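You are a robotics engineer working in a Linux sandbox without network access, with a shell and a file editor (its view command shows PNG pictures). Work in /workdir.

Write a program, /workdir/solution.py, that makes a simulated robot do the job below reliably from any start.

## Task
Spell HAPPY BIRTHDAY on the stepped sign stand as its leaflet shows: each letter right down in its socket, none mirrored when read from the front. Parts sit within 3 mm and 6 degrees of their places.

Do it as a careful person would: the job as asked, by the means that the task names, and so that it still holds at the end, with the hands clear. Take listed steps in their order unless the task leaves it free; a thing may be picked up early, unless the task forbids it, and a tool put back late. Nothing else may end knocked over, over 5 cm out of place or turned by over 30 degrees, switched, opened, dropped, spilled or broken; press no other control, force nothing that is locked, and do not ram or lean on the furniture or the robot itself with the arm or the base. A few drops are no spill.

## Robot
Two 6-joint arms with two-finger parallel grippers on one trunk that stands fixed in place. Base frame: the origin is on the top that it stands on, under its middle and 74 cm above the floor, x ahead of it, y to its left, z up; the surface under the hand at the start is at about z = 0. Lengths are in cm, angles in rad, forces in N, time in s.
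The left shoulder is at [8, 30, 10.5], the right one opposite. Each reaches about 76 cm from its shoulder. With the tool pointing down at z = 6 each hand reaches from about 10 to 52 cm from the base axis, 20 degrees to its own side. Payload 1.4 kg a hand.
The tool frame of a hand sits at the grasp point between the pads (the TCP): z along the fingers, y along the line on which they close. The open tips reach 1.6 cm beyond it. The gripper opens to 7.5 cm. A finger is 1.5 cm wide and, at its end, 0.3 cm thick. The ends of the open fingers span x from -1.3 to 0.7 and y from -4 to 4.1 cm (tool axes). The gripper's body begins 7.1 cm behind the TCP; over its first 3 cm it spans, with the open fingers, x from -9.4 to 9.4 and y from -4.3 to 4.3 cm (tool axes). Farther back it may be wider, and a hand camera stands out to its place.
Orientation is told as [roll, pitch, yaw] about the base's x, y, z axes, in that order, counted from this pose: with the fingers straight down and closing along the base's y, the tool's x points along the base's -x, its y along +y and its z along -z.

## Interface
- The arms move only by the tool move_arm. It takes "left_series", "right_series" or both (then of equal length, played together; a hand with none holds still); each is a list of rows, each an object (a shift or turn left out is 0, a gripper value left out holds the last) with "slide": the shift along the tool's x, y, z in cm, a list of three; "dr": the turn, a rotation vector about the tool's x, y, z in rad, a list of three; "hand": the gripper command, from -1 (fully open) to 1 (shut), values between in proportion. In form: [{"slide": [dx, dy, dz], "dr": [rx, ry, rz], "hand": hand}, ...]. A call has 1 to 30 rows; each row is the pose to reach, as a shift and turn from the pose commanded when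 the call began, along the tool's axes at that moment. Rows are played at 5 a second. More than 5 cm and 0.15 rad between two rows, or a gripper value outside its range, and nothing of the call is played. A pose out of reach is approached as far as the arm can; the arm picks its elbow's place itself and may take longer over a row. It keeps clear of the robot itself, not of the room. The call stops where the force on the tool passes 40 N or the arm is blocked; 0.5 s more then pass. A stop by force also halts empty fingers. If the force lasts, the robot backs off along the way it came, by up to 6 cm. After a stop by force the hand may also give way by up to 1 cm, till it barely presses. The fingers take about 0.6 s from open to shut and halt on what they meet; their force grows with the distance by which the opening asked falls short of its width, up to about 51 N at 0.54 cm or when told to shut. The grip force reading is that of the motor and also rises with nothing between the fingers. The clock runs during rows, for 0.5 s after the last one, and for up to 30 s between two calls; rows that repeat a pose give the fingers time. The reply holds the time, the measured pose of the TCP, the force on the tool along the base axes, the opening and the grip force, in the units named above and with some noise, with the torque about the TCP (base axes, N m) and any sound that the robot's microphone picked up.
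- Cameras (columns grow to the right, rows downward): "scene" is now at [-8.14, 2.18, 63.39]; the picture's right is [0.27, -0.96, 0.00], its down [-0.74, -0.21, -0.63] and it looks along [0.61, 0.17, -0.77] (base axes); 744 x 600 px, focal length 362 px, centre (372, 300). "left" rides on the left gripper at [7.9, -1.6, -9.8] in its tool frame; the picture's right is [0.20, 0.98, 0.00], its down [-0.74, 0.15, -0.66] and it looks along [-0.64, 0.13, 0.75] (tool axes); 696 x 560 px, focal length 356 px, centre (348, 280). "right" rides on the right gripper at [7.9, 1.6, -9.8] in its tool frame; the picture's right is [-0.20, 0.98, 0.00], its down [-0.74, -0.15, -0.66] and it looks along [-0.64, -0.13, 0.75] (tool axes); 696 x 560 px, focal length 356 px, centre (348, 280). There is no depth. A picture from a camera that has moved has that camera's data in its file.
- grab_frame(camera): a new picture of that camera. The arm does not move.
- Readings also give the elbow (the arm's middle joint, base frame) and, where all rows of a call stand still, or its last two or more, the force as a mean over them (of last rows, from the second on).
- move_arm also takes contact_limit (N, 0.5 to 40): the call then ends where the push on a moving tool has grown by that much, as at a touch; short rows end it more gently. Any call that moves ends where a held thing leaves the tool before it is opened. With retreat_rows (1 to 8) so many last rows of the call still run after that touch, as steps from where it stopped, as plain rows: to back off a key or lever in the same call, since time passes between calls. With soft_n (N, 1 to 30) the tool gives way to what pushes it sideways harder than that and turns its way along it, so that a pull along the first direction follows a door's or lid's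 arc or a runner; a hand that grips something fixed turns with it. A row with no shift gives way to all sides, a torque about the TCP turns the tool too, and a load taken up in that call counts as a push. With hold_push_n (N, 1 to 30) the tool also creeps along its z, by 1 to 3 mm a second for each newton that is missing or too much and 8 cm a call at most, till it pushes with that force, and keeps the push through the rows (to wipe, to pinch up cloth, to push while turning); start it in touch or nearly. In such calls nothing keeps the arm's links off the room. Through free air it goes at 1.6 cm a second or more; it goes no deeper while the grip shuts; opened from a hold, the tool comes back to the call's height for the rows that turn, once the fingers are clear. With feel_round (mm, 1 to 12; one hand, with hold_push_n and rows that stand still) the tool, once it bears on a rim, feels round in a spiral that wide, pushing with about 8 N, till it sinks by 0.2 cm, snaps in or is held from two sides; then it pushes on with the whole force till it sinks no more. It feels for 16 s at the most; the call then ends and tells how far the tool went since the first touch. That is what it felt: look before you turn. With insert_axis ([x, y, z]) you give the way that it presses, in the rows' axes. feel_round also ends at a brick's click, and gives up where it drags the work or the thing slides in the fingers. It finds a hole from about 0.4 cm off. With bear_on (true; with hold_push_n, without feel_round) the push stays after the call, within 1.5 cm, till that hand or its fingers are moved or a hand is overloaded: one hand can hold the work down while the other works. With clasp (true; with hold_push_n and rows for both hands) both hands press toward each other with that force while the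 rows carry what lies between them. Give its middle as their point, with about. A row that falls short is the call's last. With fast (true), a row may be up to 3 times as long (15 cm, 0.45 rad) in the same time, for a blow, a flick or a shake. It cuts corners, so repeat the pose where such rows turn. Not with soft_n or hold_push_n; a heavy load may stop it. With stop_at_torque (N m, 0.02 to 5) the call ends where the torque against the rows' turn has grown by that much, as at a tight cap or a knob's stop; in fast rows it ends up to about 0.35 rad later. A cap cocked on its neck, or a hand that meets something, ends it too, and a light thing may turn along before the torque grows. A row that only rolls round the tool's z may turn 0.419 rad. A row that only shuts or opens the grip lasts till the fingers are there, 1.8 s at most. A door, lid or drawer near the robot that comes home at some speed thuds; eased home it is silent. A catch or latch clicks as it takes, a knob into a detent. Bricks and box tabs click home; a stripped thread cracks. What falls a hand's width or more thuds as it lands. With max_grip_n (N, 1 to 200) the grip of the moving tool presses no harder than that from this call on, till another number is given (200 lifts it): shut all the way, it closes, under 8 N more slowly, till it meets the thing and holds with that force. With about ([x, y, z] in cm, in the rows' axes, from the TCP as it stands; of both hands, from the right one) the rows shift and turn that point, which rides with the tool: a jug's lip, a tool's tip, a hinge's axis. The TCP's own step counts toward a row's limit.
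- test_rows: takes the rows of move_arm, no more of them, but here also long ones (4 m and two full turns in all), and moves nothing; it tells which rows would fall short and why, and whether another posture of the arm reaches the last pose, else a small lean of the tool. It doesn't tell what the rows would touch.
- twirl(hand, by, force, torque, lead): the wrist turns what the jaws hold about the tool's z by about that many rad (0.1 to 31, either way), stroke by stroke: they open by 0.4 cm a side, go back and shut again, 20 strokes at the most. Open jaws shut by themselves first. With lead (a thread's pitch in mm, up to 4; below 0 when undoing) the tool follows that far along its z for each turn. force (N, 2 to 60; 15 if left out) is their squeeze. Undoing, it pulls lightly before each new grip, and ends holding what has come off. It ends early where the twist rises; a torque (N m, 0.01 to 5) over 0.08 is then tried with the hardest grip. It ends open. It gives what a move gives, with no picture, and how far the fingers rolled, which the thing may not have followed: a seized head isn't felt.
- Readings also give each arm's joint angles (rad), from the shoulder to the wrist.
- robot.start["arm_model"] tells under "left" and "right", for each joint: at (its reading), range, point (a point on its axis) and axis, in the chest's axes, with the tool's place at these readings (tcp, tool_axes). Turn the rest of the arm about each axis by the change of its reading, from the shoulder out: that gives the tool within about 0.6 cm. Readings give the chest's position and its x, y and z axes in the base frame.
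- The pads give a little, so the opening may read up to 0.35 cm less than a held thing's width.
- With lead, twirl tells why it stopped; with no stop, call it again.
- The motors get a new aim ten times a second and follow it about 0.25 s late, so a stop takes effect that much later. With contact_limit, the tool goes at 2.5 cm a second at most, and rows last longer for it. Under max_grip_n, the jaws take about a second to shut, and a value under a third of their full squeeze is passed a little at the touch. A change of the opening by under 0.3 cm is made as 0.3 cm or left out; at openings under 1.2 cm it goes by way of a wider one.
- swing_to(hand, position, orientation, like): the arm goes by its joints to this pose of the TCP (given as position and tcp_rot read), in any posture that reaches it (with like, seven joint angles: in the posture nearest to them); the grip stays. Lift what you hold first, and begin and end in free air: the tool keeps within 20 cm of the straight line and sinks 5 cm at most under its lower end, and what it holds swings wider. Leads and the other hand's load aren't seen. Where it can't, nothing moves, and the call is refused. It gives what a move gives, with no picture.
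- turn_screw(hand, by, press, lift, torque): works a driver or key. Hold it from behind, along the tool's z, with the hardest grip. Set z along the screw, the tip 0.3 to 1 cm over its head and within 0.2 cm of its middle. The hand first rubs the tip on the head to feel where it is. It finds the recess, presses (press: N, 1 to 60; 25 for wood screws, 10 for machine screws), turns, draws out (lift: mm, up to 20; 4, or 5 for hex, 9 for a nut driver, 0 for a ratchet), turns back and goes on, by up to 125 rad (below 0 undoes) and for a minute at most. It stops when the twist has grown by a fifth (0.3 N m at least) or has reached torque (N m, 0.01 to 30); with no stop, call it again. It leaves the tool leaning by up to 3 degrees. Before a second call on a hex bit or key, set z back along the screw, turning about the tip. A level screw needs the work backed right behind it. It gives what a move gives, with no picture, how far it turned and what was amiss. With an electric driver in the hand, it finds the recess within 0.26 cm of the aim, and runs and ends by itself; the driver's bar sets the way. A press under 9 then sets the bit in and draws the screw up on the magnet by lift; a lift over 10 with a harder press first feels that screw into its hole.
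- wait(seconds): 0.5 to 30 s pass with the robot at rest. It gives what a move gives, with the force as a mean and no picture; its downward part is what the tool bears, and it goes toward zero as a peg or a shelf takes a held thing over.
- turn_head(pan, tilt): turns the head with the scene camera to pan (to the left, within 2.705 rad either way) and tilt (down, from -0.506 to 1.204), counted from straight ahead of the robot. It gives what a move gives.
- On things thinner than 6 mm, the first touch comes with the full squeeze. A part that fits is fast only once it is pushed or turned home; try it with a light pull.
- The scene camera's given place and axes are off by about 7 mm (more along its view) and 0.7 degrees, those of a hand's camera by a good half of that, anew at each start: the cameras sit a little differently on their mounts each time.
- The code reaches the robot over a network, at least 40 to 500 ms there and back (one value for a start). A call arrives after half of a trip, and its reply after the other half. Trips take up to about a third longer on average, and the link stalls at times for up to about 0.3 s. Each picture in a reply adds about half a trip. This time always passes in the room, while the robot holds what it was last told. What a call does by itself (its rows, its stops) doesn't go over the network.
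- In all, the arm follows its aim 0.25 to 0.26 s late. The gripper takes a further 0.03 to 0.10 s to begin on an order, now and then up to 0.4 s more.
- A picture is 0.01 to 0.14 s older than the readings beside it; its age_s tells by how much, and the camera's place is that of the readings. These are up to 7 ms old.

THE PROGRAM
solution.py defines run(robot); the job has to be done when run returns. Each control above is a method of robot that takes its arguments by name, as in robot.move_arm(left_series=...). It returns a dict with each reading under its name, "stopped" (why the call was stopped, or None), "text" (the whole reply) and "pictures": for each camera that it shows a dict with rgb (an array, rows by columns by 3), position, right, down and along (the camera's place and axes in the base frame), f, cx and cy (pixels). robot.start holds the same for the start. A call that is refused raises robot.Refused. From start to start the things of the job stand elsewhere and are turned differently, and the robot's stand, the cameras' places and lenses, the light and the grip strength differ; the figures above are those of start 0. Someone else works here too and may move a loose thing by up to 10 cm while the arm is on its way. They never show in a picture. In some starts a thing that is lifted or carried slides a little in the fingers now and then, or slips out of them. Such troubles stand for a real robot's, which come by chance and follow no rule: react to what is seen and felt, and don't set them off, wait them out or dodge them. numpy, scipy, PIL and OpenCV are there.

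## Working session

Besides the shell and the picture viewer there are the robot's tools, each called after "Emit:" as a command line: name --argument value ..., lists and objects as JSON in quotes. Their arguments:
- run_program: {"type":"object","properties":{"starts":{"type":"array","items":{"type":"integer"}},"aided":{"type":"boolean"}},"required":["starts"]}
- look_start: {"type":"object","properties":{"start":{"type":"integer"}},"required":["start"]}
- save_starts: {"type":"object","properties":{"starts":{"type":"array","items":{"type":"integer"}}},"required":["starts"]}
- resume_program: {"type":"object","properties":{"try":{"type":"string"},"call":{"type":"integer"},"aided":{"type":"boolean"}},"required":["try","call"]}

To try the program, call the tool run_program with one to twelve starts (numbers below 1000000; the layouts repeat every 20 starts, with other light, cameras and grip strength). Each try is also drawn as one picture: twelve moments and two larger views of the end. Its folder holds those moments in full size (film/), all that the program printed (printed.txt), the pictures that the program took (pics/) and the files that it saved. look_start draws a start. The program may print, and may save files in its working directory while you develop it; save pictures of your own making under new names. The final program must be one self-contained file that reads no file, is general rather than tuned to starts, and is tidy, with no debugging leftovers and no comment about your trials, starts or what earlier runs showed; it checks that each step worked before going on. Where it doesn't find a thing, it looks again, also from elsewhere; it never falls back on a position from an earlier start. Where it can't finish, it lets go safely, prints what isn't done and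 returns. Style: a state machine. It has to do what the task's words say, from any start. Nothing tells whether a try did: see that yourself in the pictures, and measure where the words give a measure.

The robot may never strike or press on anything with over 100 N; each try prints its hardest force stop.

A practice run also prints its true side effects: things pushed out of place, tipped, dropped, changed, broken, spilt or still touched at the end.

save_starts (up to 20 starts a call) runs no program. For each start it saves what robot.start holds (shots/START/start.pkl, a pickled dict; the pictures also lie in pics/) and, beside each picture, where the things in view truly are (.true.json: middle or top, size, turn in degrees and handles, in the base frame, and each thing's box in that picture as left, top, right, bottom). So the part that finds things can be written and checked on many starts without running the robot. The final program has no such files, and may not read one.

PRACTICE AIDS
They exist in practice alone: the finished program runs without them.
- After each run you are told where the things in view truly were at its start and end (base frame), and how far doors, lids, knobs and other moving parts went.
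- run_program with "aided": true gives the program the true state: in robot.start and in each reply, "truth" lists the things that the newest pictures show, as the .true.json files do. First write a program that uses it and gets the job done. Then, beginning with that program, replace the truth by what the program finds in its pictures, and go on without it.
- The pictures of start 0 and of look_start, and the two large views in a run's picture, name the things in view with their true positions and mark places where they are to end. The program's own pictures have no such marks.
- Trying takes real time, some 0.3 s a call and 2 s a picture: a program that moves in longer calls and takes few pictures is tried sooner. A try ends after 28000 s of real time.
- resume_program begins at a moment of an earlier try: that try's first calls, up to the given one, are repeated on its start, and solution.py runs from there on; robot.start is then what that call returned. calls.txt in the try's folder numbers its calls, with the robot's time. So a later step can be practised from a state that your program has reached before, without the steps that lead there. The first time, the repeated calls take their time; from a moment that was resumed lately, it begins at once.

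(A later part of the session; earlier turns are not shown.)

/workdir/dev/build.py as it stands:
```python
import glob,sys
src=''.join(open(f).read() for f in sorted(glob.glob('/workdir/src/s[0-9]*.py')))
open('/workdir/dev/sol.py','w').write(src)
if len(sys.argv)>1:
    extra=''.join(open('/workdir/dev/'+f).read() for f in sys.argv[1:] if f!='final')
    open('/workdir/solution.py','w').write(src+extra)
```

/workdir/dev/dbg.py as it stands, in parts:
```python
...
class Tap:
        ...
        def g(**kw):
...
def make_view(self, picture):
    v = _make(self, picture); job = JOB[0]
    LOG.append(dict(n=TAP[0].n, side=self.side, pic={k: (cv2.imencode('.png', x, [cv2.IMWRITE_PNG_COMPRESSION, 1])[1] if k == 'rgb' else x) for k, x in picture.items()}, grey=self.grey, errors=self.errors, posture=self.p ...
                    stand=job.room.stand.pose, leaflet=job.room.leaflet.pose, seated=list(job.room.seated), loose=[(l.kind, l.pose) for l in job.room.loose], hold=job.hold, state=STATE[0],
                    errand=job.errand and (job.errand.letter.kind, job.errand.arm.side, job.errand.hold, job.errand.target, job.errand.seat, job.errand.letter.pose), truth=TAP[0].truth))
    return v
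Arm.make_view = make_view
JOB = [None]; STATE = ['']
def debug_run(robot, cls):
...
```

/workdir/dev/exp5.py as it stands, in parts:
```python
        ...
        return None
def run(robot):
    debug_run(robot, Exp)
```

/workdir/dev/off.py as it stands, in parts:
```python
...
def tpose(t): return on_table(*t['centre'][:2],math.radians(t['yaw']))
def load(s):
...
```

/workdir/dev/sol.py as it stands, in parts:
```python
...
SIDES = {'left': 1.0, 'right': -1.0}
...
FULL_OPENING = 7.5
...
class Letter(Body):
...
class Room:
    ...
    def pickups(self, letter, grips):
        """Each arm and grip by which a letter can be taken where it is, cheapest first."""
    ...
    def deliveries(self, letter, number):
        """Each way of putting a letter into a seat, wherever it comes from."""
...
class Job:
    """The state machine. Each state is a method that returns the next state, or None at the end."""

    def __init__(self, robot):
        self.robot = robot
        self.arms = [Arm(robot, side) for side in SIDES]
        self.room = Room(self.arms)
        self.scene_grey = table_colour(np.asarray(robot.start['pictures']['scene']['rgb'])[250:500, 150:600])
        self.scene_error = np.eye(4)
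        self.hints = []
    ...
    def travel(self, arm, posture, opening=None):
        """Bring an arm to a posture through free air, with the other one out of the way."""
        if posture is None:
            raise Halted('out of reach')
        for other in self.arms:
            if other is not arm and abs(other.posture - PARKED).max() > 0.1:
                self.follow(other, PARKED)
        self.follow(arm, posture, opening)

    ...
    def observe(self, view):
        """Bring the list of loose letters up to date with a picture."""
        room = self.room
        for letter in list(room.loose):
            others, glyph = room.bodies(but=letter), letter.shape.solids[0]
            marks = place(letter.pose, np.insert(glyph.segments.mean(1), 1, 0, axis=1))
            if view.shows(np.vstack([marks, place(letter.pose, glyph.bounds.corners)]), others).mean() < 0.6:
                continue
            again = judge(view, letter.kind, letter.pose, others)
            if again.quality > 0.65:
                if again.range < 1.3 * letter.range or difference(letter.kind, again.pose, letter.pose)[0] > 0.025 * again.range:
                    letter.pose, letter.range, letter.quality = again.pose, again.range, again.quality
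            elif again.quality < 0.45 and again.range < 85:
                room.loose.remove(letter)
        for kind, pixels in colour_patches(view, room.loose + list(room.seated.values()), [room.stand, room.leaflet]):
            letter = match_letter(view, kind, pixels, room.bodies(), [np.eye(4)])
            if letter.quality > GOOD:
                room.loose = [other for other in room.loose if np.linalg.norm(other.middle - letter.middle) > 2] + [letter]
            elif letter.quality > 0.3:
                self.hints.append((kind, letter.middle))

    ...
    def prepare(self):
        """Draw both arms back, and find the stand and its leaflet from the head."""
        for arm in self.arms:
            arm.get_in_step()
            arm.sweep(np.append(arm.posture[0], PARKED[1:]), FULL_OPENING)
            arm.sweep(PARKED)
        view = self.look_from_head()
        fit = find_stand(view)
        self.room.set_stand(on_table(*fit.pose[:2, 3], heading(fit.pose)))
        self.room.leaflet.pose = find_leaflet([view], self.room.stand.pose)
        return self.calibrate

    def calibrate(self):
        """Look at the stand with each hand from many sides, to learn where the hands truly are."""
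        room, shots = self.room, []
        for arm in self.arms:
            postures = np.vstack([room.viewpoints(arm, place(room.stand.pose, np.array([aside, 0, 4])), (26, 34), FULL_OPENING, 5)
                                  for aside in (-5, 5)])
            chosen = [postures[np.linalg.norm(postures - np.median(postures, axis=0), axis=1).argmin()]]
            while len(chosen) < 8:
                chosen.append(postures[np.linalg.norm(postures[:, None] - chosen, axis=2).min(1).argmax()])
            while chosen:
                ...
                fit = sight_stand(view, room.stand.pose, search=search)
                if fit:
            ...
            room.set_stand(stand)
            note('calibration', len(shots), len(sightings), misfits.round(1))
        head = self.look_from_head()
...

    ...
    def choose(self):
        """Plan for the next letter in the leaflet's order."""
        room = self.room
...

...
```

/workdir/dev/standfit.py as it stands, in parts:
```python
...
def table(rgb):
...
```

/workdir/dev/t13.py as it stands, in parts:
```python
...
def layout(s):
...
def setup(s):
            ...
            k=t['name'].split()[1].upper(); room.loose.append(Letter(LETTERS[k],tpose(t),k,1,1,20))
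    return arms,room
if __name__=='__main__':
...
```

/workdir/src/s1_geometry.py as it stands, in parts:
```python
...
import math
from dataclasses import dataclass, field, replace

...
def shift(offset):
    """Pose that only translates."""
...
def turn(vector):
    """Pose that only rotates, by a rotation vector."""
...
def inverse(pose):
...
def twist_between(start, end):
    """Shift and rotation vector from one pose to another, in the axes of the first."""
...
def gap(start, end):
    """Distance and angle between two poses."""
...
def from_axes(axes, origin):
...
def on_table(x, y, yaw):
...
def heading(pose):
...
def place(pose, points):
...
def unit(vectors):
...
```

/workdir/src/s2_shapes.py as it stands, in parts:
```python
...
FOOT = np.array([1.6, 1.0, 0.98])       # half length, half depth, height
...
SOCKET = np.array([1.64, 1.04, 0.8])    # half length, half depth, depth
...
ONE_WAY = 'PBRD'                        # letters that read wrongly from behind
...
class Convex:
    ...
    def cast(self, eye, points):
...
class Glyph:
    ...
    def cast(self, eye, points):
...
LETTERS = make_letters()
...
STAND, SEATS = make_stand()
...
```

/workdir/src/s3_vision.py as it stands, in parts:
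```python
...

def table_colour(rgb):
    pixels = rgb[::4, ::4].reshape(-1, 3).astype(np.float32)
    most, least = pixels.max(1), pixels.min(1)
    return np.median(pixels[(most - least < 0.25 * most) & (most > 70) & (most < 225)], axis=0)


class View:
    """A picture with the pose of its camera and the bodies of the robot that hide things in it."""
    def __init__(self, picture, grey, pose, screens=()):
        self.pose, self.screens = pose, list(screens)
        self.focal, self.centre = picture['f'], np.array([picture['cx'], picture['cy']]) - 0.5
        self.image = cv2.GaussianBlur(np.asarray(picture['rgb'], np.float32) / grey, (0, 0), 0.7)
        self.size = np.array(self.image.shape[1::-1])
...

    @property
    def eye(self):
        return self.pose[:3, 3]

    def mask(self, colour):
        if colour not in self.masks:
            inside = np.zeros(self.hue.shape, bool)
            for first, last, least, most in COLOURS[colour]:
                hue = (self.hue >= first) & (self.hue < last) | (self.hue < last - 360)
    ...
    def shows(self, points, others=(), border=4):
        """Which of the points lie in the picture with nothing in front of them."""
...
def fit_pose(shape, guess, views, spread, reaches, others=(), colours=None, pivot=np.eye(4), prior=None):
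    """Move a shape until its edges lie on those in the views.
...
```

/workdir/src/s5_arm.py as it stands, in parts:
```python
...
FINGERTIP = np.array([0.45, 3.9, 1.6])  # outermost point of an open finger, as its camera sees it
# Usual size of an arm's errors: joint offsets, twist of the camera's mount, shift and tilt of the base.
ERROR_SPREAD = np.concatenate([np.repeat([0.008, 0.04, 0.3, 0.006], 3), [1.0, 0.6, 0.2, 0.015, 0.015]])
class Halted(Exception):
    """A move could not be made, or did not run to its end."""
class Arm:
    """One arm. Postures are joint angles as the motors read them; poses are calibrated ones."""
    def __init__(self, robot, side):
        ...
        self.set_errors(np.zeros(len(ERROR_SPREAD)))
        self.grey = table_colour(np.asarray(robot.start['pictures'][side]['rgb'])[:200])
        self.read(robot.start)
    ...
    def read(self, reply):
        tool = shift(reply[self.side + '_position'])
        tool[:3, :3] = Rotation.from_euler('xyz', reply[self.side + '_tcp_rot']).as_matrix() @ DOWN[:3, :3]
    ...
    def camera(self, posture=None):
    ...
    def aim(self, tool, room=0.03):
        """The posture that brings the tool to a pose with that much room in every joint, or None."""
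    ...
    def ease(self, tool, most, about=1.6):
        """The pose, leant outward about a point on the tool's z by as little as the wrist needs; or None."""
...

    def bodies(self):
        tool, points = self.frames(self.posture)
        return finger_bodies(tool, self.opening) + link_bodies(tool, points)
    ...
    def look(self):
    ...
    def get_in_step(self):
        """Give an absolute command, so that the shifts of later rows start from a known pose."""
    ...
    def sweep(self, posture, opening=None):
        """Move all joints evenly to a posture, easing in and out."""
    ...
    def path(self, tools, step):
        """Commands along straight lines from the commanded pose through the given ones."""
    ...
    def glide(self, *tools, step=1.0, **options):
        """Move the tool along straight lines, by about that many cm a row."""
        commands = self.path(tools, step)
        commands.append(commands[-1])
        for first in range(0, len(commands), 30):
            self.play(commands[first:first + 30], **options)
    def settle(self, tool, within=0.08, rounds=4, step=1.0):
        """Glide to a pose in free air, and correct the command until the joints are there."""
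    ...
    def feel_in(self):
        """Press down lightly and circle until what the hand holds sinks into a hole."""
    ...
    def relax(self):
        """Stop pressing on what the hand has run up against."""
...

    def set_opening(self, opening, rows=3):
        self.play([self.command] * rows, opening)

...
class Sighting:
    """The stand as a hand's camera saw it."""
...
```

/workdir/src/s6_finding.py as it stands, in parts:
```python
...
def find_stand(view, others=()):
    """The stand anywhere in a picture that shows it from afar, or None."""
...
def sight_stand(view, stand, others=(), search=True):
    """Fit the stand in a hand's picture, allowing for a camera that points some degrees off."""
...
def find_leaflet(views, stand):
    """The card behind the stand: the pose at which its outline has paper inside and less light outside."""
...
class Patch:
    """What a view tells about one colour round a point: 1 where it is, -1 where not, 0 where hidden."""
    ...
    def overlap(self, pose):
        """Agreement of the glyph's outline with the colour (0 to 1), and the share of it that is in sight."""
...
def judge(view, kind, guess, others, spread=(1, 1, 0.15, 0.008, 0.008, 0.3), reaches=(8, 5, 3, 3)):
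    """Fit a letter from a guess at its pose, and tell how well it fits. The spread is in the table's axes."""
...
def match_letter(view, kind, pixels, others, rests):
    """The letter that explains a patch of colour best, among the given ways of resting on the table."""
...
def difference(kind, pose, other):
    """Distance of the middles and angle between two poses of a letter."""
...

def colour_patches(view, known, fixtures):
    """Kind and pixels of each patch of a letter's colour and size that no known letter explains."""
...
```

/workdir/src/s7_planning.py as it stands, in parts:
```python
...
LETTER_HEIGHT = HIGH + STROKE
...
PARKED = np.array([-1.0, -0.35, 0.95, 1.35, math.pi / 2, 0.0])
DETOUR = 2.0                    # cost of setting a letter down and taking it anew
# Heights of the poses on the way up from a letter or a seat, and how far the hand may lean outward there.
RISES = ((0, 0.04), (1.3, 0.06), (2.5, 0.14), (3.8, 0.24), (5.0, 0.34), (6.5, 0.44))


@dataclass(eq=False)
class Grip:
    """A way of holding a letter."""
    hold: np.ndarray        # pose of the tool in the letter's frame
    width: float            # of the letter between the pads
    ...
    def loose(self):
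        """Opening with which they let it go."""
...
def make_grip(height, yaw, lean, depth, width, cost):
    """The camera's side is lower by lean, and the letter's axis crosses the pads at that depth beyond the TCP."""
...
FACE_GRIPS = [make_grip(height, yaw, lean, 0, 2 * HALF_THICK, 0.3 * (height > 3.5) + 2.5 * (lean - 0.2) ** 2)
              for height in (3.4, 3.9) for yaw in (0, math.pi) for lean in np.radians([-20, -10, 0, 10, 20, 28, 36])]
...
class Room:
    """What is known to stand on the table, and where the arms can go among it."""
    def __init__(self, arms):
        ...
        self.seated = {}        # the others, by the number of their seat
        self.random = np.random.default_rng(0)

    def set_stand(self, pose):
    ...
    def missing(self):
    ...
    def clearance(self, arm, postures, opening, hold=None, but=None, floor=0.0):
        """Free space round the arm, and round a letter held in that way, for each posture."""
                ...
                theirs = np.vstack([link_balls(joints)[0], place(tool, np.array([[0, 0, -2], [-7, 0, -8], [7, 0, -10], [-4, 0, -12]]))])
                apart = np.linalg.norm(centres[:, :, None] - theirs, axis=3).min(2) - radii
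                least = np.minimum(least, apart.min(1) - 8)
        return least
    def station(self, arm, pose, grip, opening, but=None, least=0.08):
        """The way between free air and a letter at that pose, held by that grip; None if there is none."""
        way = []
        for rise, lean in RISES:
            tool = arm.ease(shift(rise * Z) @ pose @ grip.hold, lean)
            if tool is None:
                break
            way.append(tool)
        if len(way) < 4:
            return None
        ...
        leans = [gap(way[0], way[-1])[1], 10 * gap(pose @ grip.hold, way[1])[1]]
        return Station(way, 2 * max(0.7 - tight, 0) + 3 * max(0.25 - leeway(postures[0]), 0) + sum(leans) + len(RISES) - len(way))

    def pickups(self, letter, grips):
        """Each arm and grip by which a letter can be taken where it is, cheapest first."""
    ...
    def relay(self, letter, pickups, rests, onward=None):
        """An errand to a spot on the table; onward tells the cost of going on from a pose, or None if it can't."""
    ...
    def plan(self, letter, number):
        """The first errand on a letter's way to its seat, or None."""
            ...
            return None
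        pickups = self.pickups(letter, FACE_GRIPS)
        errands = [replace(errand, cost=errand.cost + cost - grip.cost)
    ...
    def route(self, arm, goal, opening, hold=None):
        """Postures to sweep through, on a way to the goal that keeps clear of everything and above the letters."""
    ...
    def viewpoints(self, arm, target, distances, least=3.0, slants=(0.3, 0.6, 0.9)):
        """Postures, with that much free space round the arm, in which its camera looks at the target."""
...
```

```bash
cd /workdir; python - <<'E'
p='src/s7_planning.py'; s=open(p).read()
s=s.replace('''# Heights of the poses on the way up from a letter or a seat, and how far the hand may lean outward there.
RISES = ((0, 0.04), (1.3, 0.06), (2.5, 0.14), (3.8, 0.24), (5.0, 0.34), (6.5, 0.44))
''','')
s=s.replace('''        way = []
        for rise, lean in RISES:
            tool = arm.ease(shift(rise * Z) @ pose @ grip.hold, lean)
            if tool is None:
                break
            way.append(tool)
        if len(way) < 4:''','''        way = arm.way_up(pose @ grip.hold)
        if len(way) < 4:''')
s=s.replace('''sum(leans) + len(RISES) - len(way))
''','''sum(leans) + len(RISES) - len(way)
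                       + self.failures[arm, grip])
''')
s=s.replace('''        self.random = np''','''        self.failures = Counter()   # by arm and grip, since the last success
        self.random = np''')
open(p,'w').write(s)
p='src/s1_geometry.py'; s=open(p).read()
s=s.replace("from dataclasses","from collections import Counter\nfrom dataclasses")
open(p,'w').write(s)
p='src/s5_arm.py'; s=open(p).read()
s=s.replace('''# Usual size of''','''# Heights of the poses on the way up from a letter or a seat, and how far the hand may lean outward there.
RISES = ((0, 0.04), (1.3, 0.06), (2.5, 0.14), (3.8, 0.24), (5.0, 0.34), (6.5, 0.44))
# Usual size of''')
s=s.replace('''    def bodies(self):
''','''    def way_up(self, tool):
        """Poses from this one straight up, as far as the arm gets."""
        eased = (self.ease(shift(rise * Z) @ tool, lean) for rise, lean in RISES)
        return list(itertools.takewhile(lambda pose: pose is not None, eased))

    def bodies(self):
''')
s=s.replace('''    def set_opening(self, opening, rows=3):
''','''    def rise(self):
        """Go straight up into free air."""
        tool = self.tool()
        way = [self.ease(shift(rise * Z) @ tool, lean + 0.04) for rise, lean in RISES[1:]]
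        self.glide(*(pose for pose in way if pose is not None), step=1.3)

    def set_opening(self, opening, rows=3):
''')
s=s.replace('''        commands = self.path(tools, step)
        commands.append(commands[-1])
''','''        commands = [self.command, *self.path(tools, step)]
        commands = commands[1:] + commands[-1:]
''')
open(p,'w').write(s)
p='src/s6_finding.py'; s=open(p).read()
s=s.replace('''def colour_patches(view''','''def find_hold(view, letter, tool, hold, others):
    """Where the tool holds a letter now, given where it held it before; with the quality of the fit."""
    def fit_from(guess, spread, reaches):
        fit = fit_pose(letter.shape, tool @ inverse(guess), [view], spread, reaches, others, pivot=guess)
        return inverse(fit.pose) @ tool, patch.overlap(fit.pose)[0] * (0.5 + 0.5 * fit.share)

    patch = Patch(view, letter.kind, place(tool, 0.8 * Z), 5.5, others)
    kept = fit_from(hold, [0.12, 0.2, 0.12, 0.03, 0.015, 0.03], (6, 4, 3, 3))
    slid = [fit_from(hold @ turn(lean * Y) @ shift([x, 0, z]), [0.4, 0.05, 0.4, 0.01, 0.1, 0.01], (12, 8, 5, 3, 3))
            for x, z, lean in itertools.product((-0.4, 0.4), (-1.0, -0.4, 0.3), (-0.25, 0, 0.25))]
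    best = max(slid, key=lambda each: each[1])
    note('  hold', kept[1], twist_between(hold, kept[0]), best[1], twist_between(hold, best[0])[::2])
    return best if best[1] > kept[1] + 0.08 else kept


def colour_patches(view''')
s=s.replace('''    @property
    def upright(self):
        return self.pose[2, 2] > 0.97
''','''    @property
    def upright(self):
        return self.pose[2, 2] > 0.97

    def resting(self):
        """The pose, made exactly upright and level with the table if it nearly is."""
        return on_table(*self.pose[:2, 3], heading(self.pose)) if self.upright and self.pose[2, 3] < 0.6 else self.pose
''')
open(p,'w').write(s)
E
cat > src/s8_job.py <<'E'


# ---------------------------------------------------------------- the job

GOOD = 0.75         # quality from which a letter counts as recognised
SURE = 0.15         # lead from which it is known which side of it is the front
SUNK = 0.25         # a letter that stands less high than this over its seat is in its socket
PRESS = 1.0         # how far below the seat the soft arm is sent, to press a letter home
PATIENCE = 30       # errands and setbacks allowed for each letter
# Places round the stand, in its frame, at which the hands look for letters.
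SEARCH_SPOTS = ((-28, -12), (-30, 4), (-14, -22), (28, -12), (30, 6), (0, -16), (14, -22), (-38, -20), (-40, -4),
                (40, -8), (0, 0), (-14, 8), (14, 8), (0, -30), (30, -26), (-28, -30), (-34, 16), (34, 18))


class Job:
    """The state machine. Each state is a method that returns the next state, or None at the end."""

    def __init__(self, robot):
        self.robot = robot
        self.arms = [Arm(robot, side) for side in SIDES]
        self.room = Room(self.arms)
        self.head_grey = table_colour(np.asarray(robot.start['pictures']['scene']['rgb'])[250:500, 150:600])
        self.head_error = np.eye(4)
        self.hints = []             # kind and place of what may be a letter
        self.search_due = True
        self.errand = None
        self.held = None            # the grip, as measured, while a letter is in the hand
        self.patience, self.record = PATIENCE, 0

    def run(self):
        state = self.prepare
        while state:
            try:
                state = state()
            except Halted as trouble:
                note('halted in', state.__name__, trouble)
                self.setback()
                state = self.recover
            if self.patience <= 0 and state:
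                state = self.give_up

    # ------------------------------------------------------------ moving and looking

    def setback(self):
        self.patience -= 2
        if self.errand:
            self.room.failures[self.errand.arm, self.errand.grip] += 1

    def holds(self, arm):
        return self.held is not None and self.errand.arm is arm

    def travel(self, arm, posture, opening=None):
        """Bring an arm to a posture through free air, with the other one out of the way."""
        self.park(*(other for other in self.arms if other is not arm))
        self.follow(arm, posture, opening)

    def park(self, *arms):
        for arm in arms:
            if abs(arm.posture - PARKED).max() > 0.1:
                self.follow(arm, PARKED)

    def follow(self, arm, posture, opening=None):
        if not arm.in_step:
            arm.get_in_step()
        for via in self.room.route(arm, posture, max(opening or 0, arm.opening), self.held.hold if self.holds(arm) else None):
            arm.sweep(via, opening)

    def look_from_head(self):
        picture = self.robot.grab_frame(camera='scene')['pictures']['scene']
        pose = from_axes([picture['right'], picture['down'], picture['along']], picture['position'])
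        return View(picture, self.head_grey, pose @ self.head_error, [body for arm in self.arms for body in arm.bodies()])

    def look_at(self, target, distances, rate, **options):
        """Take a picture of a point from the place that is rated lowest; None if there is no such place."""
        choices = []
        for arm in self.arms:
            for posture in self.room.viewpoints(arm, target, distances, **options):
                eye = arm.camera(posture)[:3, 3]
                if all(body.cast(eye, target[None])[0] > 1 - 3 / np.linalg.norm(target - eye) for body in self.room.bodies()):
                    choices.append((0.15 * np.linalg.norm(posture - arm.posture) + rate(unit(eye - target)), arm, posture))
        for _, arm, posture in sorted(choices, key=lambda choice: choice[0])[:3]:
            try:
                self.travel(arm, posture, FULL_OPENING)
            except Halted:
                continue
            return arm.look()
        return None

    def look_at_hold(self):
        """Take a picture with the hand that holds a letter, and measure how it holds it."""
        arm, letter = self.errand.arm, self.errand.letter
        view = arm.look()
        hold, _ = find_hold(view, letter, arm.tool(), self.held.hold, self.room.bodies())
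        self.held = replace(self.held, hold=hold)
        letter.pose = arm.tool() @ inverse(hold)
        view.screens.append(letter)
        return view

    def stand_in(self, view, number):
        """The pose of the stand by a picture from close above one of its sockets."""
        room = self.room
        return fit_pose(STAND, room.stand.pose, [view], [0.3, 0.3, 0.3, 0.004, 0.004, 0.01], (8, 6, 4, 4),
                        room.bodies(but=room.stand), pivot=SEATS[number][1]).pose

    def observe(self, view):
        """Bring the list of loose letters up to date with a picture."""
        room = self.room
        for letter in list(room.loose):
            others, glyph = room.bodies(but=letter), letter.shape.solids[0]
            marks = place(letter.pose, np.insert(glyph.segments.mean(1), 1, 0, axis=1))
            if view.shows(np.vstack([marks, place(letter.pose, glyph.bounds.corners)]), others).mean() < 0.6:
                continue
            again = judge(view, letter.kind, letter.resting(), others)
            if letter.kind in ONE_WAY and letter.lead < 2 * SURE and letter.upright:
                turned = judge(view, letter.kind, letter.resting() @ turn(math.pi * Z), others)
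                letter.lead += again.quality - turned.quality
                if letter.lead < 0:
                    again, letter.pose, letter.lead = turned, turned.pose, -letter.lead
            if again.quality > 0.65:
                if again.range < 1.3 * letter.range or difference(letter.kind, again.pose, letter.pose)[0] > 0.025 * again.range:
                    letter.pose, letter.range, letter.quality = again.pose, again.range, again.quality
            elif again.quality < 0.45 and again.range < 85:
                note('gone', letter.kind, letter.middle, again.quality, again.range)
                room.loose.remove(letter)
                self.search_due = True
        known = [body for body in room.bodies() + view.screens if isinstance(body, Letter)]
        for kind, pixels in colour_patches(view, known, [room.stand, room.leaflet]):
            letter = match_letter(view, kind, pixels, room.bodies(), [np.eye(4)])
            if letter.quality > GOOD:
                room.loose = [other for other in room.loose if np.linalg.norm(other.middle - letter.middle) > 2] + [letter]
            elif letter.quality > 0.3:
                self.hints.append((kind, letter.middle))

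    def check_seat(self, view, number, stand):
        """Whether a picture shows the letter right down in that seat; if not, it counts as loose again."""
        room = self.room
        letter = room.seated[number]
        seat, others = stand @ inverse(room.stand.pose) @ letter.pose, room.bodies(but=letter)
        tries = [judge(view, letter.kind, shift(rise * Z) @ seat, others, (0.08, 0.08, 0.4, 0.03, 0.03, 0.03)) for rise in (0, 0.7)]
        seen = max(tries, key=lambda each: each.quality)
        error = twist_between(seat, seen.pose)
        note('  seat', number, letter.kind, [round(float(t.quality), 2) for t in tries], error)
        if seen.quality > 0.55 and error[2] < SUNK and np.linalg.norm(error[3:]) < 0.1:
            return True
        del room.seated[number]
        if seen.quality > 0.55:
            seen.lead = letter.lead
            room.loose.append(seen)
        self.hints.append((letter.kind, letter.middle))
        return False

    def next_seat(self):
        return next((number for number in range(len(SEATS)) if number not in self.room.seated), None)

    # ------------------------------------------------------------ states

    def prepare(self):
        """Draw both arms back, and find the stand and its leaflet from the head."""
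        for arm in self.arms:
            arm.get_in_step()
            arm.sweep(np.append(arm.posture[0], PARKED[1:]), FULL_OPENING)
            arm.sweep(PARKED)
        view = self.look_from_head()
        fit = find_stand(view)
        self.room.set_stand(fit.pose)
        self.room.leaflet.pose = find_leaflet([view], self.room.stand.pose)
        return self.calibrate

    def calibrate(self):
        """Look at the stand with each hand from many sides, to learn where the hands truly are."""
        room, shots = self.room, []
        for arm in self.arms:
            postures = np.vstack([room.viewpoints(arm, place(room.stand.pose, np.array([aside, 0, 4])), (26, 34), 5)
                                  for aside in (-5, 5)])
            chosen = [postures[np.linalg.norm(postures - np.median(postures, axis=0), axis=1).argmin()]]
            while len(chosen) < 8:
                chosen.append(postures[np.linalg.norm(postures[:, None] - chosen, axis=2).min(1).argmax()])
            while chosen:
                posture = chosen.pop(int(np.linalg.norm(chosen - arm.posture, axis=1).argmin()))
                try:
                    self.travel(arm, posture)
                except Halted:
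                    continue
                view = arm.look()
                shots.append((arm, arm.posture, view))
            arm.grey = np.median([view.grey for each, _, view in shots if each is arm], axis=0)
        self.park(*self.arms)
        for search in (True, False):
            sightings = []
            for arm, posture, view in shots:
                view.pose = arm.camera(posture)
                fit = sight_stand(view, room.stand.pose, search=search)
                if fit:
                    sightings.append(Sighting(arm, posture, view, fit))
            stand, misfits = calibrate(sightings, room.stand.pose)
            if misfits.max() > 3:
                sightings = [each for each, misfit in zip(sightings, misfits) if misfit <= 3]
                stand, misfits = calibrate(sightings, stand)
            room.set_stand(stand)
        note('calibration', len(shots), len(sightings), misfits.max())
        head = self.look_from_head()
        pose = room.stand.pose @ inverse(find_stand(head).pose) @ head.pose
        self.head_error, head.pose = self.head_error @ inverse(head.pose) @ pose, pose
        room.leaflet.pose = find_leaflet([head], room.stand.pose)
        self.observe(head)
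        return self.search

    def search(self):
        """Look for the letters that are not accounted for: from the head, at likely places, then all round."""
        room, tried = self.room, []
        if room.missing():
            self.park(*self.arms)
            self.observe(self.look_from_head())
        spots = [place(room.stand.pose, np.array([x, y, 2.5])) for x, y in SEARCH_SPOTS]
        while room.missing() and spots:
            self.hints = [(kind, point) for kind, point in self.hints if kind in room.missing()
                          and sum(np.linalg.norm(point - other) < 5 for other in tried) < 3]
            point, distances = (self.hints.pop()[1], (22, 28)) if self.hints else (spots.pop(0), (34,))
            side = unit(room.random.normal(size=3) * [1, 1, 0])
            view = self.look_at(point, distances, lambda way: -0.3 * way @ side)
            tried.append(point)
            if view:
                self.observe(view)
        note('search', room.missing(), len(room.loose), len(tried))
        self.hints, self.search_due = [], False
        return self.choose

    def choose(self):
        """Plan for the next letter in the leaflet's order."""
        room, number = self.room, self.next_seat()
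        self.errand = None
        self.patience -= 1
        if number is None:
            return self.review
        if number > self.record:
            self.patience, self.record = PATIENCE, number
            room.failures.clear()
        letters = [letter for letter in room.loose if letter.kind == SEATS[number][0]]
        if self.search_due or not letters:
            self.patience -= 0 if self.search_due else 10
            return self.search
        errands = [errand for errand in (room.plan(letter, number) for letter in letters) if errand]
        if not errands:
            raise Halted('no way to bring the letter to its seat')
        self.errand = min(errands, key=lambda errand: errand.cost)
        letter = self.errand.letter
        note('errand', number, letter.kind, self.errand.arm.side, FACE_GRIPS.index(self.errand.grip), self.errand.seat, self.errand.cost, letter.lead)
        return self.inspect if letter.kind in ONE_WAY and letter.lead < SURE else self.pick

    def inspect(self):
        """Look a letter in the face, to tell its front from its back."""
        letter = self.errand.letter
        view = self.look_at(letter.middle, (20, 26), lambda way: -2 * abs(way @ letter.pose[:3, 1]))
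        if view:
            self.observe(view)
        letter.lead += SURE / 2
        return self.choose

    def pick(self):
        """Take the letter, if it still is where it was seen."""
        room, errand = self.room, self.errand
        arm, letter, grip = errand.arm, errand.letter, errand.grip
        planned = letter.pose
        self.travel(arm, arm.aim(arm.way_up(planned @ grip.hold)[-1]), grip.wide)
        self.observe(arm.look())
        station = room.station(arm, letter.pose, grip, grip.wide, letter, least=-0.05)
        if letter not in room.loose or not station or max(np.divide(gap(planned, letter.pose), (1.5, 0.2))) > 1:
            note('pick: changed', letter in room.loose, bool(station), gap(planned, letter.pose))
            return self.choose
        arm.glide(*station.way[:3:-1], step=1.3)
        arm.settle(station.way[3], 0.25)
        arm.glide(*station.way[2:0:-1], step=1.3)
        arm.settle(station.way[0], 0.15)
        seen = judge(arm.look(), letter.kind, letter.resting(), room.bodies(but=letter))
        hold = inverse(seen.pose if seen.quality > 0.5 else letter.pose) @ arm.tool()
        note('  at', seen.quality, twist_between(grip.hold, hold))
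        arm.set_opening(0, 5)
        room.loose.remove(letter)
        if not 0.6 * grip.width < arm.opening < grip.width + 0.4:
            raise Halted('the fingers missed the letter')
        self.held = replace(grip, hold=hold)
        arm.rise()
        return self.carry

    def carry(self):
        """Bring the letter to the gate above its place, and see that the place is as expected."""
        room, errand = self.room, self.errand
        arm, letter = errand.arm, errand.letter
        for _ in range(3):
            station = room.station(arm, room.stand.pose @ errand.target, self.held, self.held.loose, least=-0.1)
            if not station:
                break
            if max(np.divide(gap(arm.tool(), station.gate), (1.5, 0.15))) > 1:
                self.travel(arm, arm.aim(station.gate))
            view = self.look_at_hold()
            self.observe(view)
            station = room.station(arm, room.stand.pose @ errand.target, self.held, self.held.loose, least=-0.1)
            if station and max(np.divide(gap(arm.tool(), station.gate), (1.5, 0.15))) < 1:
                arm.glide(*station.way[:1:-1], step=1.3)
                arm.settle(station.way[1], 0.2)
                return self.set_down if errand.seat is None else self.insert
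        return self.divert

    def divert(self):
        """Find a spot on the table for a letter that cannot go where it was meant to."""
        self.setback()
        errand = self.room.relay(self.errand.letter, [(self.errand.arm, self.held, 0)], [np.eye(4)])
        note('divert', bool(errand))
        if errand is None:
            raise Halted('no spot for the letter')
        self.errand = errand
        return self.carry

    def insert(self):
        """Line the letter up with its socket by sight and press it in; feel for the socket if it doesn't sink."""
        errand = self.errand
        arm = errand.arm

        def height():
            return (inverse(seat) @ arm.tool() @ inverse(self.held.hold))[2, 3]

        def over(rise):
            tool = arm.ease(shift(rise * Z) @ seat @ self.held.hold, 0.08, about=3.4)
            if tool is None:
                raise Halted('the seat is out of reach')
            return tool

        seat = self.stand_in(self.look_at_hold(), errand.seat) @ errand.target
        arm.settle(over(SOCKET[2] + 0.35), 0.07)
        before = twist_between(seat, arm.tool() @ inverse(self.held.hold))
        arm.glide(over(-PRESS), step=0.2)
        note('  push', before, twist_between(seat, arm.tool() @ inverse(self.held.hold)))
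        if height() > SUNK - 0.1:
            arm.relax()
            arm.feel_in()
            note('  felt', twist_between(seat, arm.tool() @ inverse(self.held.hold)))
        if height() > SUNK - 0.1:
            seat = self.stand_in(self.look_at_hold(), errand.seat) @ errand.target
            note('  seen', twist_between(seat, arm.tool() @ inverse(self.held.hold)))
        if height() < SUNK:
            return self.let_go
        arm.rise()
        self.setback()
        return self.carry if self.room.failures[arm, errand.grip] < 2 else self.divert

    def set_down(self):
        """Lower the letter until it stands on the table."""
        arm = self.errand.arm
        self.look_at_hold()
        tool = self.room.stand.pose @ self.errand.target @ self.held.hold
        arm.glide(shift(-0.45 * Z) @ tool, step=0.25)
        return self.let_go

    def let_go(self):
        """Open the fingers, draw them off upward, and see how the letter stands."""
        room, errand = self.room, self.errand
        arm, letter = errand.arm, errand.letter
        arm.relax()
        arm.set_opening(self.held.loose, 4)
        self.held = None
        letter.pose, letter.range = room.stand.pose @ errand.target, 20.0
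        if errand.seat is None:
            room.loose.append(letter)
        else:
            room.seated[errand.seat] = letter
        arm.rise()
        view = arm.look()
        if errand.seat is not None and not self.check_seat(view, errand.seat, self.stand_in(view, errand.seat)):
            self.setback()
        self.observe(view)
        return self.choose

    def recover(self):
        """After a move that failed: get the hand free, and see whether it still holds its letter."""
        room, errand = self.room, self.errand
        if errand:
            arm = errand.arm
            if self.held and arm.opening < 0.6 * self.held.width:
                self.held = None
            if not self.held and errand.letter not in room.bodies():
                self.hints.append((errand.letter.kind, arm.tool()[:3, 3] * [1, 1, 0] + 1.5 * Z))
                self.search_due = True
            if room.clearance(arm, arm.posture, arm.opening, self.held and self.held.hold, floor=LETTER_HEIGHT)[0] < 0.3:
                if not self.held:
                    arm.set_opening(max(arm.opening, errand.grip.loose))
                arm.rise()
        return self.carry if self.held else self.choose

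    def review(self):
        """Read the sign from the front: each letter down in its socket, and the right way round."""
        room = self.room
        for aside in (-8, 8):
            view = self.look_at(place(room.stand.pose, np.array([aside, 0, 6])), (24, 28, 32),
                                lambda way: 3 * way @ room.stand.pose[:3, 1], slants=(0.7, 0.9, 1.1))
            for number in [number for number in room.seated if view and SEATS[number][1][0, 3] * aside >= 0]:
                self.check_seat(view, number, self.stand_in(view, number))
        return self.finish if self.next_seat() is None else self.choose

    def finish(self):
        self.park(*self.arms)
        print('HAPPY BIRTHDAY stands on the sign.')
        return None

    def give_up(self):
        print('not done')
        return None


def note(*words):
    pass
E
python - <<'E'
p='/workdir/src/s3_vision.py'; s=open(p).read()
s=s.replace("""        self.pose, self.screens = pose, list(screens)
""","""        self.pose, self.screens = pose, list(screens)
        self.grey = table_colour(np.asarray(picture['rgb'])[:240], grey)
""")
s=s.replace('''def table_colour(rgb):
    pixels = rgb[::4, ::4].reshape(-1, 3).astype(np.float32)
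    most, least = pixels.max(1), pixels.min(1)
    return np.median(pixels[(most - least < 0.25 * most) & (most > 70) & (most < 225)], axis=0)
''','''def table_colour(rgb, default=np.full(3, 160, np.float32)):
    pixels = rgb[::4, ::4].reshape(-1, 3).astype(np.float32)
    most, least = pixels.max(1), pixels.min(1)
    plain = pixels[(most - least < 0.25 * most) & (most > 70) & (most < 225)]
    return np.median(plain, axis=0) if len(plain) else default
''')
open(p,'w').write(s)
p='/workdir/dev/dbg.py'; s=open(p).read()
s=s.replace("hold=job.hold, state=STATE[0],","hold=job.held and job.held.hold, state=STATE[0] or state_name(),").replace("job.errand.hold,","job.errand.grip.hold,")
s=s.replace("JOB = [None]","""def state_name():
    import sys
    f = sys._getframe(); names = []
    while f: names.append(f.f_code.co_name); f = f.f_back
    return names[names.index('run') - 1]
JOB = [None]""")
open(p,'w').write(s)
open('/workdir/dev/main.py','w').write('''
def run(robot):
    debug_run(robot, Job)
''')
E
cd dev; python build.py dbg.py main.py; python t14.py
```

```text
0 Hl0.0 Al0.6 Pl0.5 Pr0.6 Yr0.4 Bl0.0 Il0.7 Rr1.6 Tl0.9 Hr0.9 Dl0.9 A? Yl0.4 6
1 Hl0.5 Al0.5 Pl0.5 Pr0.7 Yl0.5 Bl0.0 Il0.7 Rl0.9 Tl0.9 Hl1.8 D!!! Al0.8 Yl0.4 7
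2 Hl0.5 Al0.9 Pl0.9 Pr2.2 Yl0.7 Bl0.1 Il0.7 Rl0.9 Tl0.7 ~r Hl0.9 Dl0.9 Ar0.8 Yl0.4 8
3 Hl0.2 Al0.6 Pr0.4 Pl0.6 Yl0.6 Bl0.3 Il0.9 Rl0.9 Tr0.8 Hr0.8 ~r Dr0.8 Al1.1 Yl0.5 7
4 Hl0.4 ~r Al0.4 Pr0.6 ~l Pr0.4 Yl0.5 Bl0.2 Il0.9 Rl0.9 Tl0.9 Hr1.5 ~l Dr0.8 ~l Ar0.7 ~l Yr0.0 12
5 Hl0.0 Al0.4 Pr1.6 P!!! Yl0.1 Bl0.0 Il0.8 Rl0.9 Tl0.9 Hl0.9 Dl1.0 A? Yl0.4 6
6 Hl0.2 Al0.6 Pl0.8 Pl0.8 Yl0.8 ~r Bl0.0 Il0.9 Rl0.9 Tl1.1 Hr1.3 Dl1.1 Ar0.8 Yl0.6 6
7 Hl0.4 Al0.7 Pl0.6 ~r Pl0.7 Yl0.8 Bl0.1 Il0.7 Rl0.7 Tl0.9 Hl0.9 Dl1.1 Ar0.9 Yl0.5 7
8 Hl0.7 Al0.9 Pl0.8 Pl0.9 Yl0.7 Bl0.3 Il0.7 Rl0.7 Tl0.7 Hl1.2 Dl0.9 A? Yl0.4 6
9 Hl0.4 Al0.5 Pl0.6 ~r Pl0.8 Yl0.7 Bl0.1 Il0.7 Rl0.9 Tl0.7 Hl0.9 Dl0.9 Ar0.9 Yl0.5 7
10 Hl0.0 Al0.5 Pr0.4 Pl0.5 Yl0.6 Bl0.0 Il0.9 Rl0.9 Tl0.9 Hr0.8 Dl1.2 Ar0.7 Yr0.9 7
11 Hl0.2 Al0.5 Pr1.7 P!!! Yr0.1 Br0.2 Il0.9 Rr0.7 Tl1.1 Hr0.8 Dl1.2 Ar0.5 Yl0.6 6
12 Hl0.4 Al0.7 Pl0.8 ~r Pl0.6 Yl0.8 Bl0.0 Il0.7 Rl0.9 Tl0.7 H!!! Dl0.5 Ar0.9 Yl0.7 7
13 Hl0.6 Al1.4 Pr0.7 P!!! Yr1.2 ~r Bl0.0 Il0.9 Rl1.1 Tr0.9 Hr0.8 Dl1.2 Ar0.7 Yl1.1 6
14 Hl0.0 Al0.4 Pl0.5 P!!! Yl0.1 Bl0.0 Il0.7 Rl0.7 Tl0.9 Hl1.2 Dl0.9 Ar0.8 Yl0.4 6
15 Hl0.2 Al0.6 Pr0.6 ~l Pl0.6 Yr0.3 Bl0.3 Il0.9 Rl0.9 Tl0.9 Hr0.8 Dl1.1 Ar0.7 Yl0.5 7
16 Hl0.2 Al0.6 ~r Pl0.9 P!!! Yl0.2 Bl0.1 Il0.7 Rl0.9 Tl1.1 Hr0.9 Dl2.3 Ar0.8 Yl0.4 7
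17 Hl0.2 Al0.6 Pl0.6 Pl0.7 Yl0.6 Bl0.8 Il0.7 Rl0.8 Tl0.9 Hr1.1 Dl1.1 Ar0.8 Yl0.5 7
18 Hl0.4 Al0.7 Pl0.6 Pl2.2 Yl0.6 Bl0.8 Il0.7 Rl0.9 Tl0.7 Hl1.6 Dl2.0 Ar0.9 Y!!! 6
19 Hl0.5 Al0.7 Pl0.9 Pl3.2 Yl0.7 Bl0.3 Il0.7 Rl0.9 Tl0.7 Hl1.2 Dl0.9 Al0.7 Yl0.4 7
```

```bash
cd /workdir/dev; cat > t15.py <<'E'
from t13 import *
for s,kind,n in ((1,'D',10),(5,'P',3),(11,'P',3),(12,'H',9),(13,'P',3),(14,'P',3),(16,'P',3),(18,'Y',12)):
    arms,room=setup(s)
    for k in range(n): room.seated[k]=Letter(LETTERS[SEATS[k][0]],room.seat(k),SEATS[k][0],1,1,0)
    for l in room.loose:
        if l.kind==kind:
            near=min(np.linalg.norm(o.middle-l.middle) for o in room.loose if o is not l)
            ways=[(a.side[0],len(a.way_up(l.pose@g.hold))) for a in arms for g in FACE_GRIPS]
            print(s,kind,l.pose[:2,3],round(math.degrees(heading(l.pose))),'stand frame',place(inverse(room.stand.pose),l.middle)[:2],'near %.1f'%near,'pick',len(room.pickups(l,FACE_GRIPS)),'deliv',len(room.deliveries(l,n)),max(w[1] for w in ways))
E
python t15.py
```

```text
1 D [14.8 27.1] 77 stand frame [-10.445 -24.68 ] near 10.2 pick 0 deliv 22 6
5 P [42.9 -4.2] -152 stand frame [20.553  6.887] near 6.9 pick 10 deliv 17 6
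5 P [43.5 37.3] -69 stand frame [-20.901   8.935] near 10.6 pick 0 deliv 17 6
11 P [ 44.3 -20.2] -179 stand frame [19.768  7.746] near 9.1 pick 1 deliv 15 6
11 P [54.2 17.7] -67 stand frame [-18.299  16.983] near 19.5 pick 0 deliv 15 6
12 H [28.5  9. ] -93 stand frame [ 13.881 -12.939] near 6.4 pick 24 deliv 40 6
12 H [53.4 -6.9] -81 stand frame [27.55  13.252] near 9.6 pick 0 deliv 40 6
13 P [ 55.8 -18.4] -154 stand frame [21.62  11.937] near 13.1 pick 0 deliv 7 6
13 P [34.3 23.9] -129 stand frame [-19.077 -12.461] near 5.5 pick 19 deliv 7 6
14 P [40.  -6.6] -101 stand frame [24.981  0.894] near 8.4 pick 17 deliv 16 6
14 P [44.1 40.5] -72 stand frame [-21.84    7.453] near 7.9 pick 0 deliv 16 6
16 P [ 34.5 -17.7] 88 stand frame [30.805 -5.763] near 8.4 pick 24 deliv 15 6
16 P [50.8 35.9] -31 stand frame [-23.071   9.599] near 16.0 pick 0 deliv 15 6
18 Y [26.4 31.2] 23 stand frame [-10.345 -16.071] near 4.8 pick 14 deliv 40 6
18 Y [54.9 45.6] 19 stand frame [-25.731  11.909] near 11.2 pick 0 deliv 40 6
```

```bash
cd /workdir; python - <<'E'
p='src/s7_planning.py'; s=open(p).read()
s=s.replace('''

@dataclass
class Station:''','''# By the ends of the foot, with the lowest corner of the pads just off the table.
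FOOT_GRIPS = [make_grip(0.25 + 0.4 * math.cos(lean) + max(0.56 * math.sin(lean), -1.04 * math.sin(lean)), yaw, lean, 1.2,
                        2 * FOOT[0], 1.0 + 2.5 * (lean - 0.1) ** 2)
              for yaw in (-math.pi / 2, math.pi / 2) for lean in np.radians([-28, -14, 0, 14, 26, 36])]


@dataclass
class Station:''')
s=s.replace("pickups = self.pickups(letter, FACE_GRIPS)","pickups = self.pickups(letter, FACE_GRIPS + FOOT_GRIPS)")
s=s.replace('''                apart = np.linalg.norm(centres[:, :, None] - theirs, axis=3).min(2) - radii
                least = np.minimum(least, apart.min(1) - 8)''','''                apart = np.linalg.norm(centres[:, :, None] - theirs, axis=3) - np.minimum(5.5 + 0.5 * np.arange(len(theirs)), 8)
                least = np.minimum(least, (apart.min(2) - radii).min(1))''')
open(p,'w').write(s)
p='dev/t13.py'; s=open(p).read()
s=s.replace("    return arms,room","""    p=pickle.load(open('../shots/%d/start.pkl'%s,'rb'))['pictures']['scene']; v=View(p,table_colour(p['rgb'][250:500,150:600]),from_axes([p['right'],p['down'],p['along']],p['position']))
    v.pose=room.stand.pose@inverse(find_stand(v).pose)@v.pose; room.leaflet.pose=find_leaflet([v],room.stand.pose)
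    tr=[t for t in layout(s) if t['name']=='birthday sign leaflet']
    if tr: room.leaflet.pose=tpose(tr[0])@shift(-9.65*Y)
    return arms,room""")
open(p,'w').write(s)
E
sed -i 's/FACE_GRIPS.index(self.errand.grip)/(FACE_GRIPS + FOOT_GRIPS).index(self.errand.grip)/' src/s8_job.py
cd dev; python build.py dbg.py main.py; python t14.py
```

```text
0 Hl0.0 Al0.6 Pl0.4 Pr0.6 Yr0.4 Bl0.0 Il0.7 Rr1.6 Tl0.9 Hr0.9 Dl0.9 A? Yl0.4 6
1 Hl0.5 Al0.5 Pl0.5 Pr0.7 Yl0.5 Bl0.0 Il0.7 Rl0.9 Tl0.9 Hl1.8 D!!! Al0.8 Yl0.4 8
2 Hl0.5 Al0.9 Pl0.9 Pr2.0 Yl0.7 Bl0.1 Il0.7 Rl0.9 Tl0.7 Hr1.6 Dl0.9 Ar0.8 Yl0.4 8
3 Hl0.2 Al0.6 Pr0.4 Pl0.6 Yl0.6 Bl0.3 Il0.9 Rl0.9 Tr0.8 Hr0.8 ~r Dr0.9 Al1.1 Yl0.5 8
4 Hl0.4 ~r Al0.4 Pl0.5 Pr0.4 Yl0.5 Bl0.2 Il0.9 Rl0.9 Tl0.9 Hr1.5 ~l Dl0.9 ~l Al0.9 ~l Yr0.0 11
5 Hl0.0 Al0.4 Pl0.4 Pr0.4 Yl0.5 Bl0.0 Il0.8 Rl0.9 Tl0.9 Hl0.9 Dl1.0 A? Yl0.4 6
6 Hl0.2 Al0.6 Pl0.8 Pl0.8 Yl0.8 ~r Bl0.0 Il0.9 Rl0.9 Tl1.1 Hr1.3 Dl1.1 Ar0.8 Yl0.6 7
7 Hl0.4 Al0.7 Pl0.6 ~r Pl0.7 Yl0.8 Bl0.1 Il0.7 Rl0.7 Tl0.9 Hl0.9 Dl1.1 Ar0.9 Yl0.5 7
8 Hl0.7 Al0.9 Pl0.8 Pl0.9 Yl0.7 Bl0.3 Il0.7 Rl0.7 Tl0.7 Hl1.2 Dl0.9 A? Yl0.4 6
9 Hl0.4 Al0.5 Pl0.6 ~r Pl0.8 Yl0.7 Bl0.1 Il0.7 Rl0.9 Tl0.7 Hl0.9 Dl0.9 Ar0.9 Yl0.5 8
10 Hl0.0 Al0.5 Pr0.4 Pl0.5 Yl0.6 Bl0.0 Il0.9 Rl0.9 Tl0.9 Hr0.8 Dl1.2 Ar0.7 Yr0.9 8
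11 Hl0.2 Al0.5 Pr0.1 P!!! Yr0.1 Br0.2 Il0.9 Rr0.7 Tl1.1 Hr0.8 Dl1.2 Ar0.5 Yl0.6 7
12 Hl0.4 Al0.7 Pl0.8 Pl2.0 Yl0.8 Bl0.0 Il0.7 Rl0.9 Tl0.7 ~l Hl0.9 Dl0.9 Ar0.9 Yl0.7 7
13 Hl0.6 Al1.4 Pr0.7 P!!! Yr1.2 ~r Bl0.0 Il0.9 Rl1.1 Tr0.9 Hr0.8 Dl1.2 Ar0.7 Yl1.1 7
14 Hl0.0 Al0.4 Pl0.4 Pl0.5 Yl0.5 Bl0.0 Il0.7 Rl0.7 Tl0.9 Hl1.2 Dl0.9 Ar0.8 Yl0.4 7
15 Hl0.2 Al0.6 Pr0.6 ~l Pl0.6 Yr0.3 Bl0.3 Il0.9 Rl0.9 Tl0.9 Hr0.8 Dl1.1 Ar0.7 Yl0.5 8
16 Hl0.2 Al0.6 Pl2.4 ~r Pl0.7 Yl0.6 Bl0.1 Il0.7 Rl0.9 Tl1.1 Hr0.9 Dl2.3 Ar0.8 Yl0.4 8
17 Hl0.2 Al0.6 Pl0.6 Pl0.7 Yl0.6 Bl0.8 Il0.7 Rl0.8 Tl0.9 Hr1.1 Dl1.1 Ar0.8 Yl0.5 7
18 Hl0.4 Al0.7 Pl0.6 Pl2.2 Yl0.6 Bl0.8 Il0.7 Rl0.9 Tl0.7 Hl1.6 Dl2.0 Ar0.9 Yl0.4 7
19 Hl0.5 Al0.7 Pl0.9 Pl3.2 Yl0.7 Bl0.3 Il0.7 Rl0.9 Tl0.7 Hl1.2 Dl0.9 Al0.7 Yl0.4 8
```

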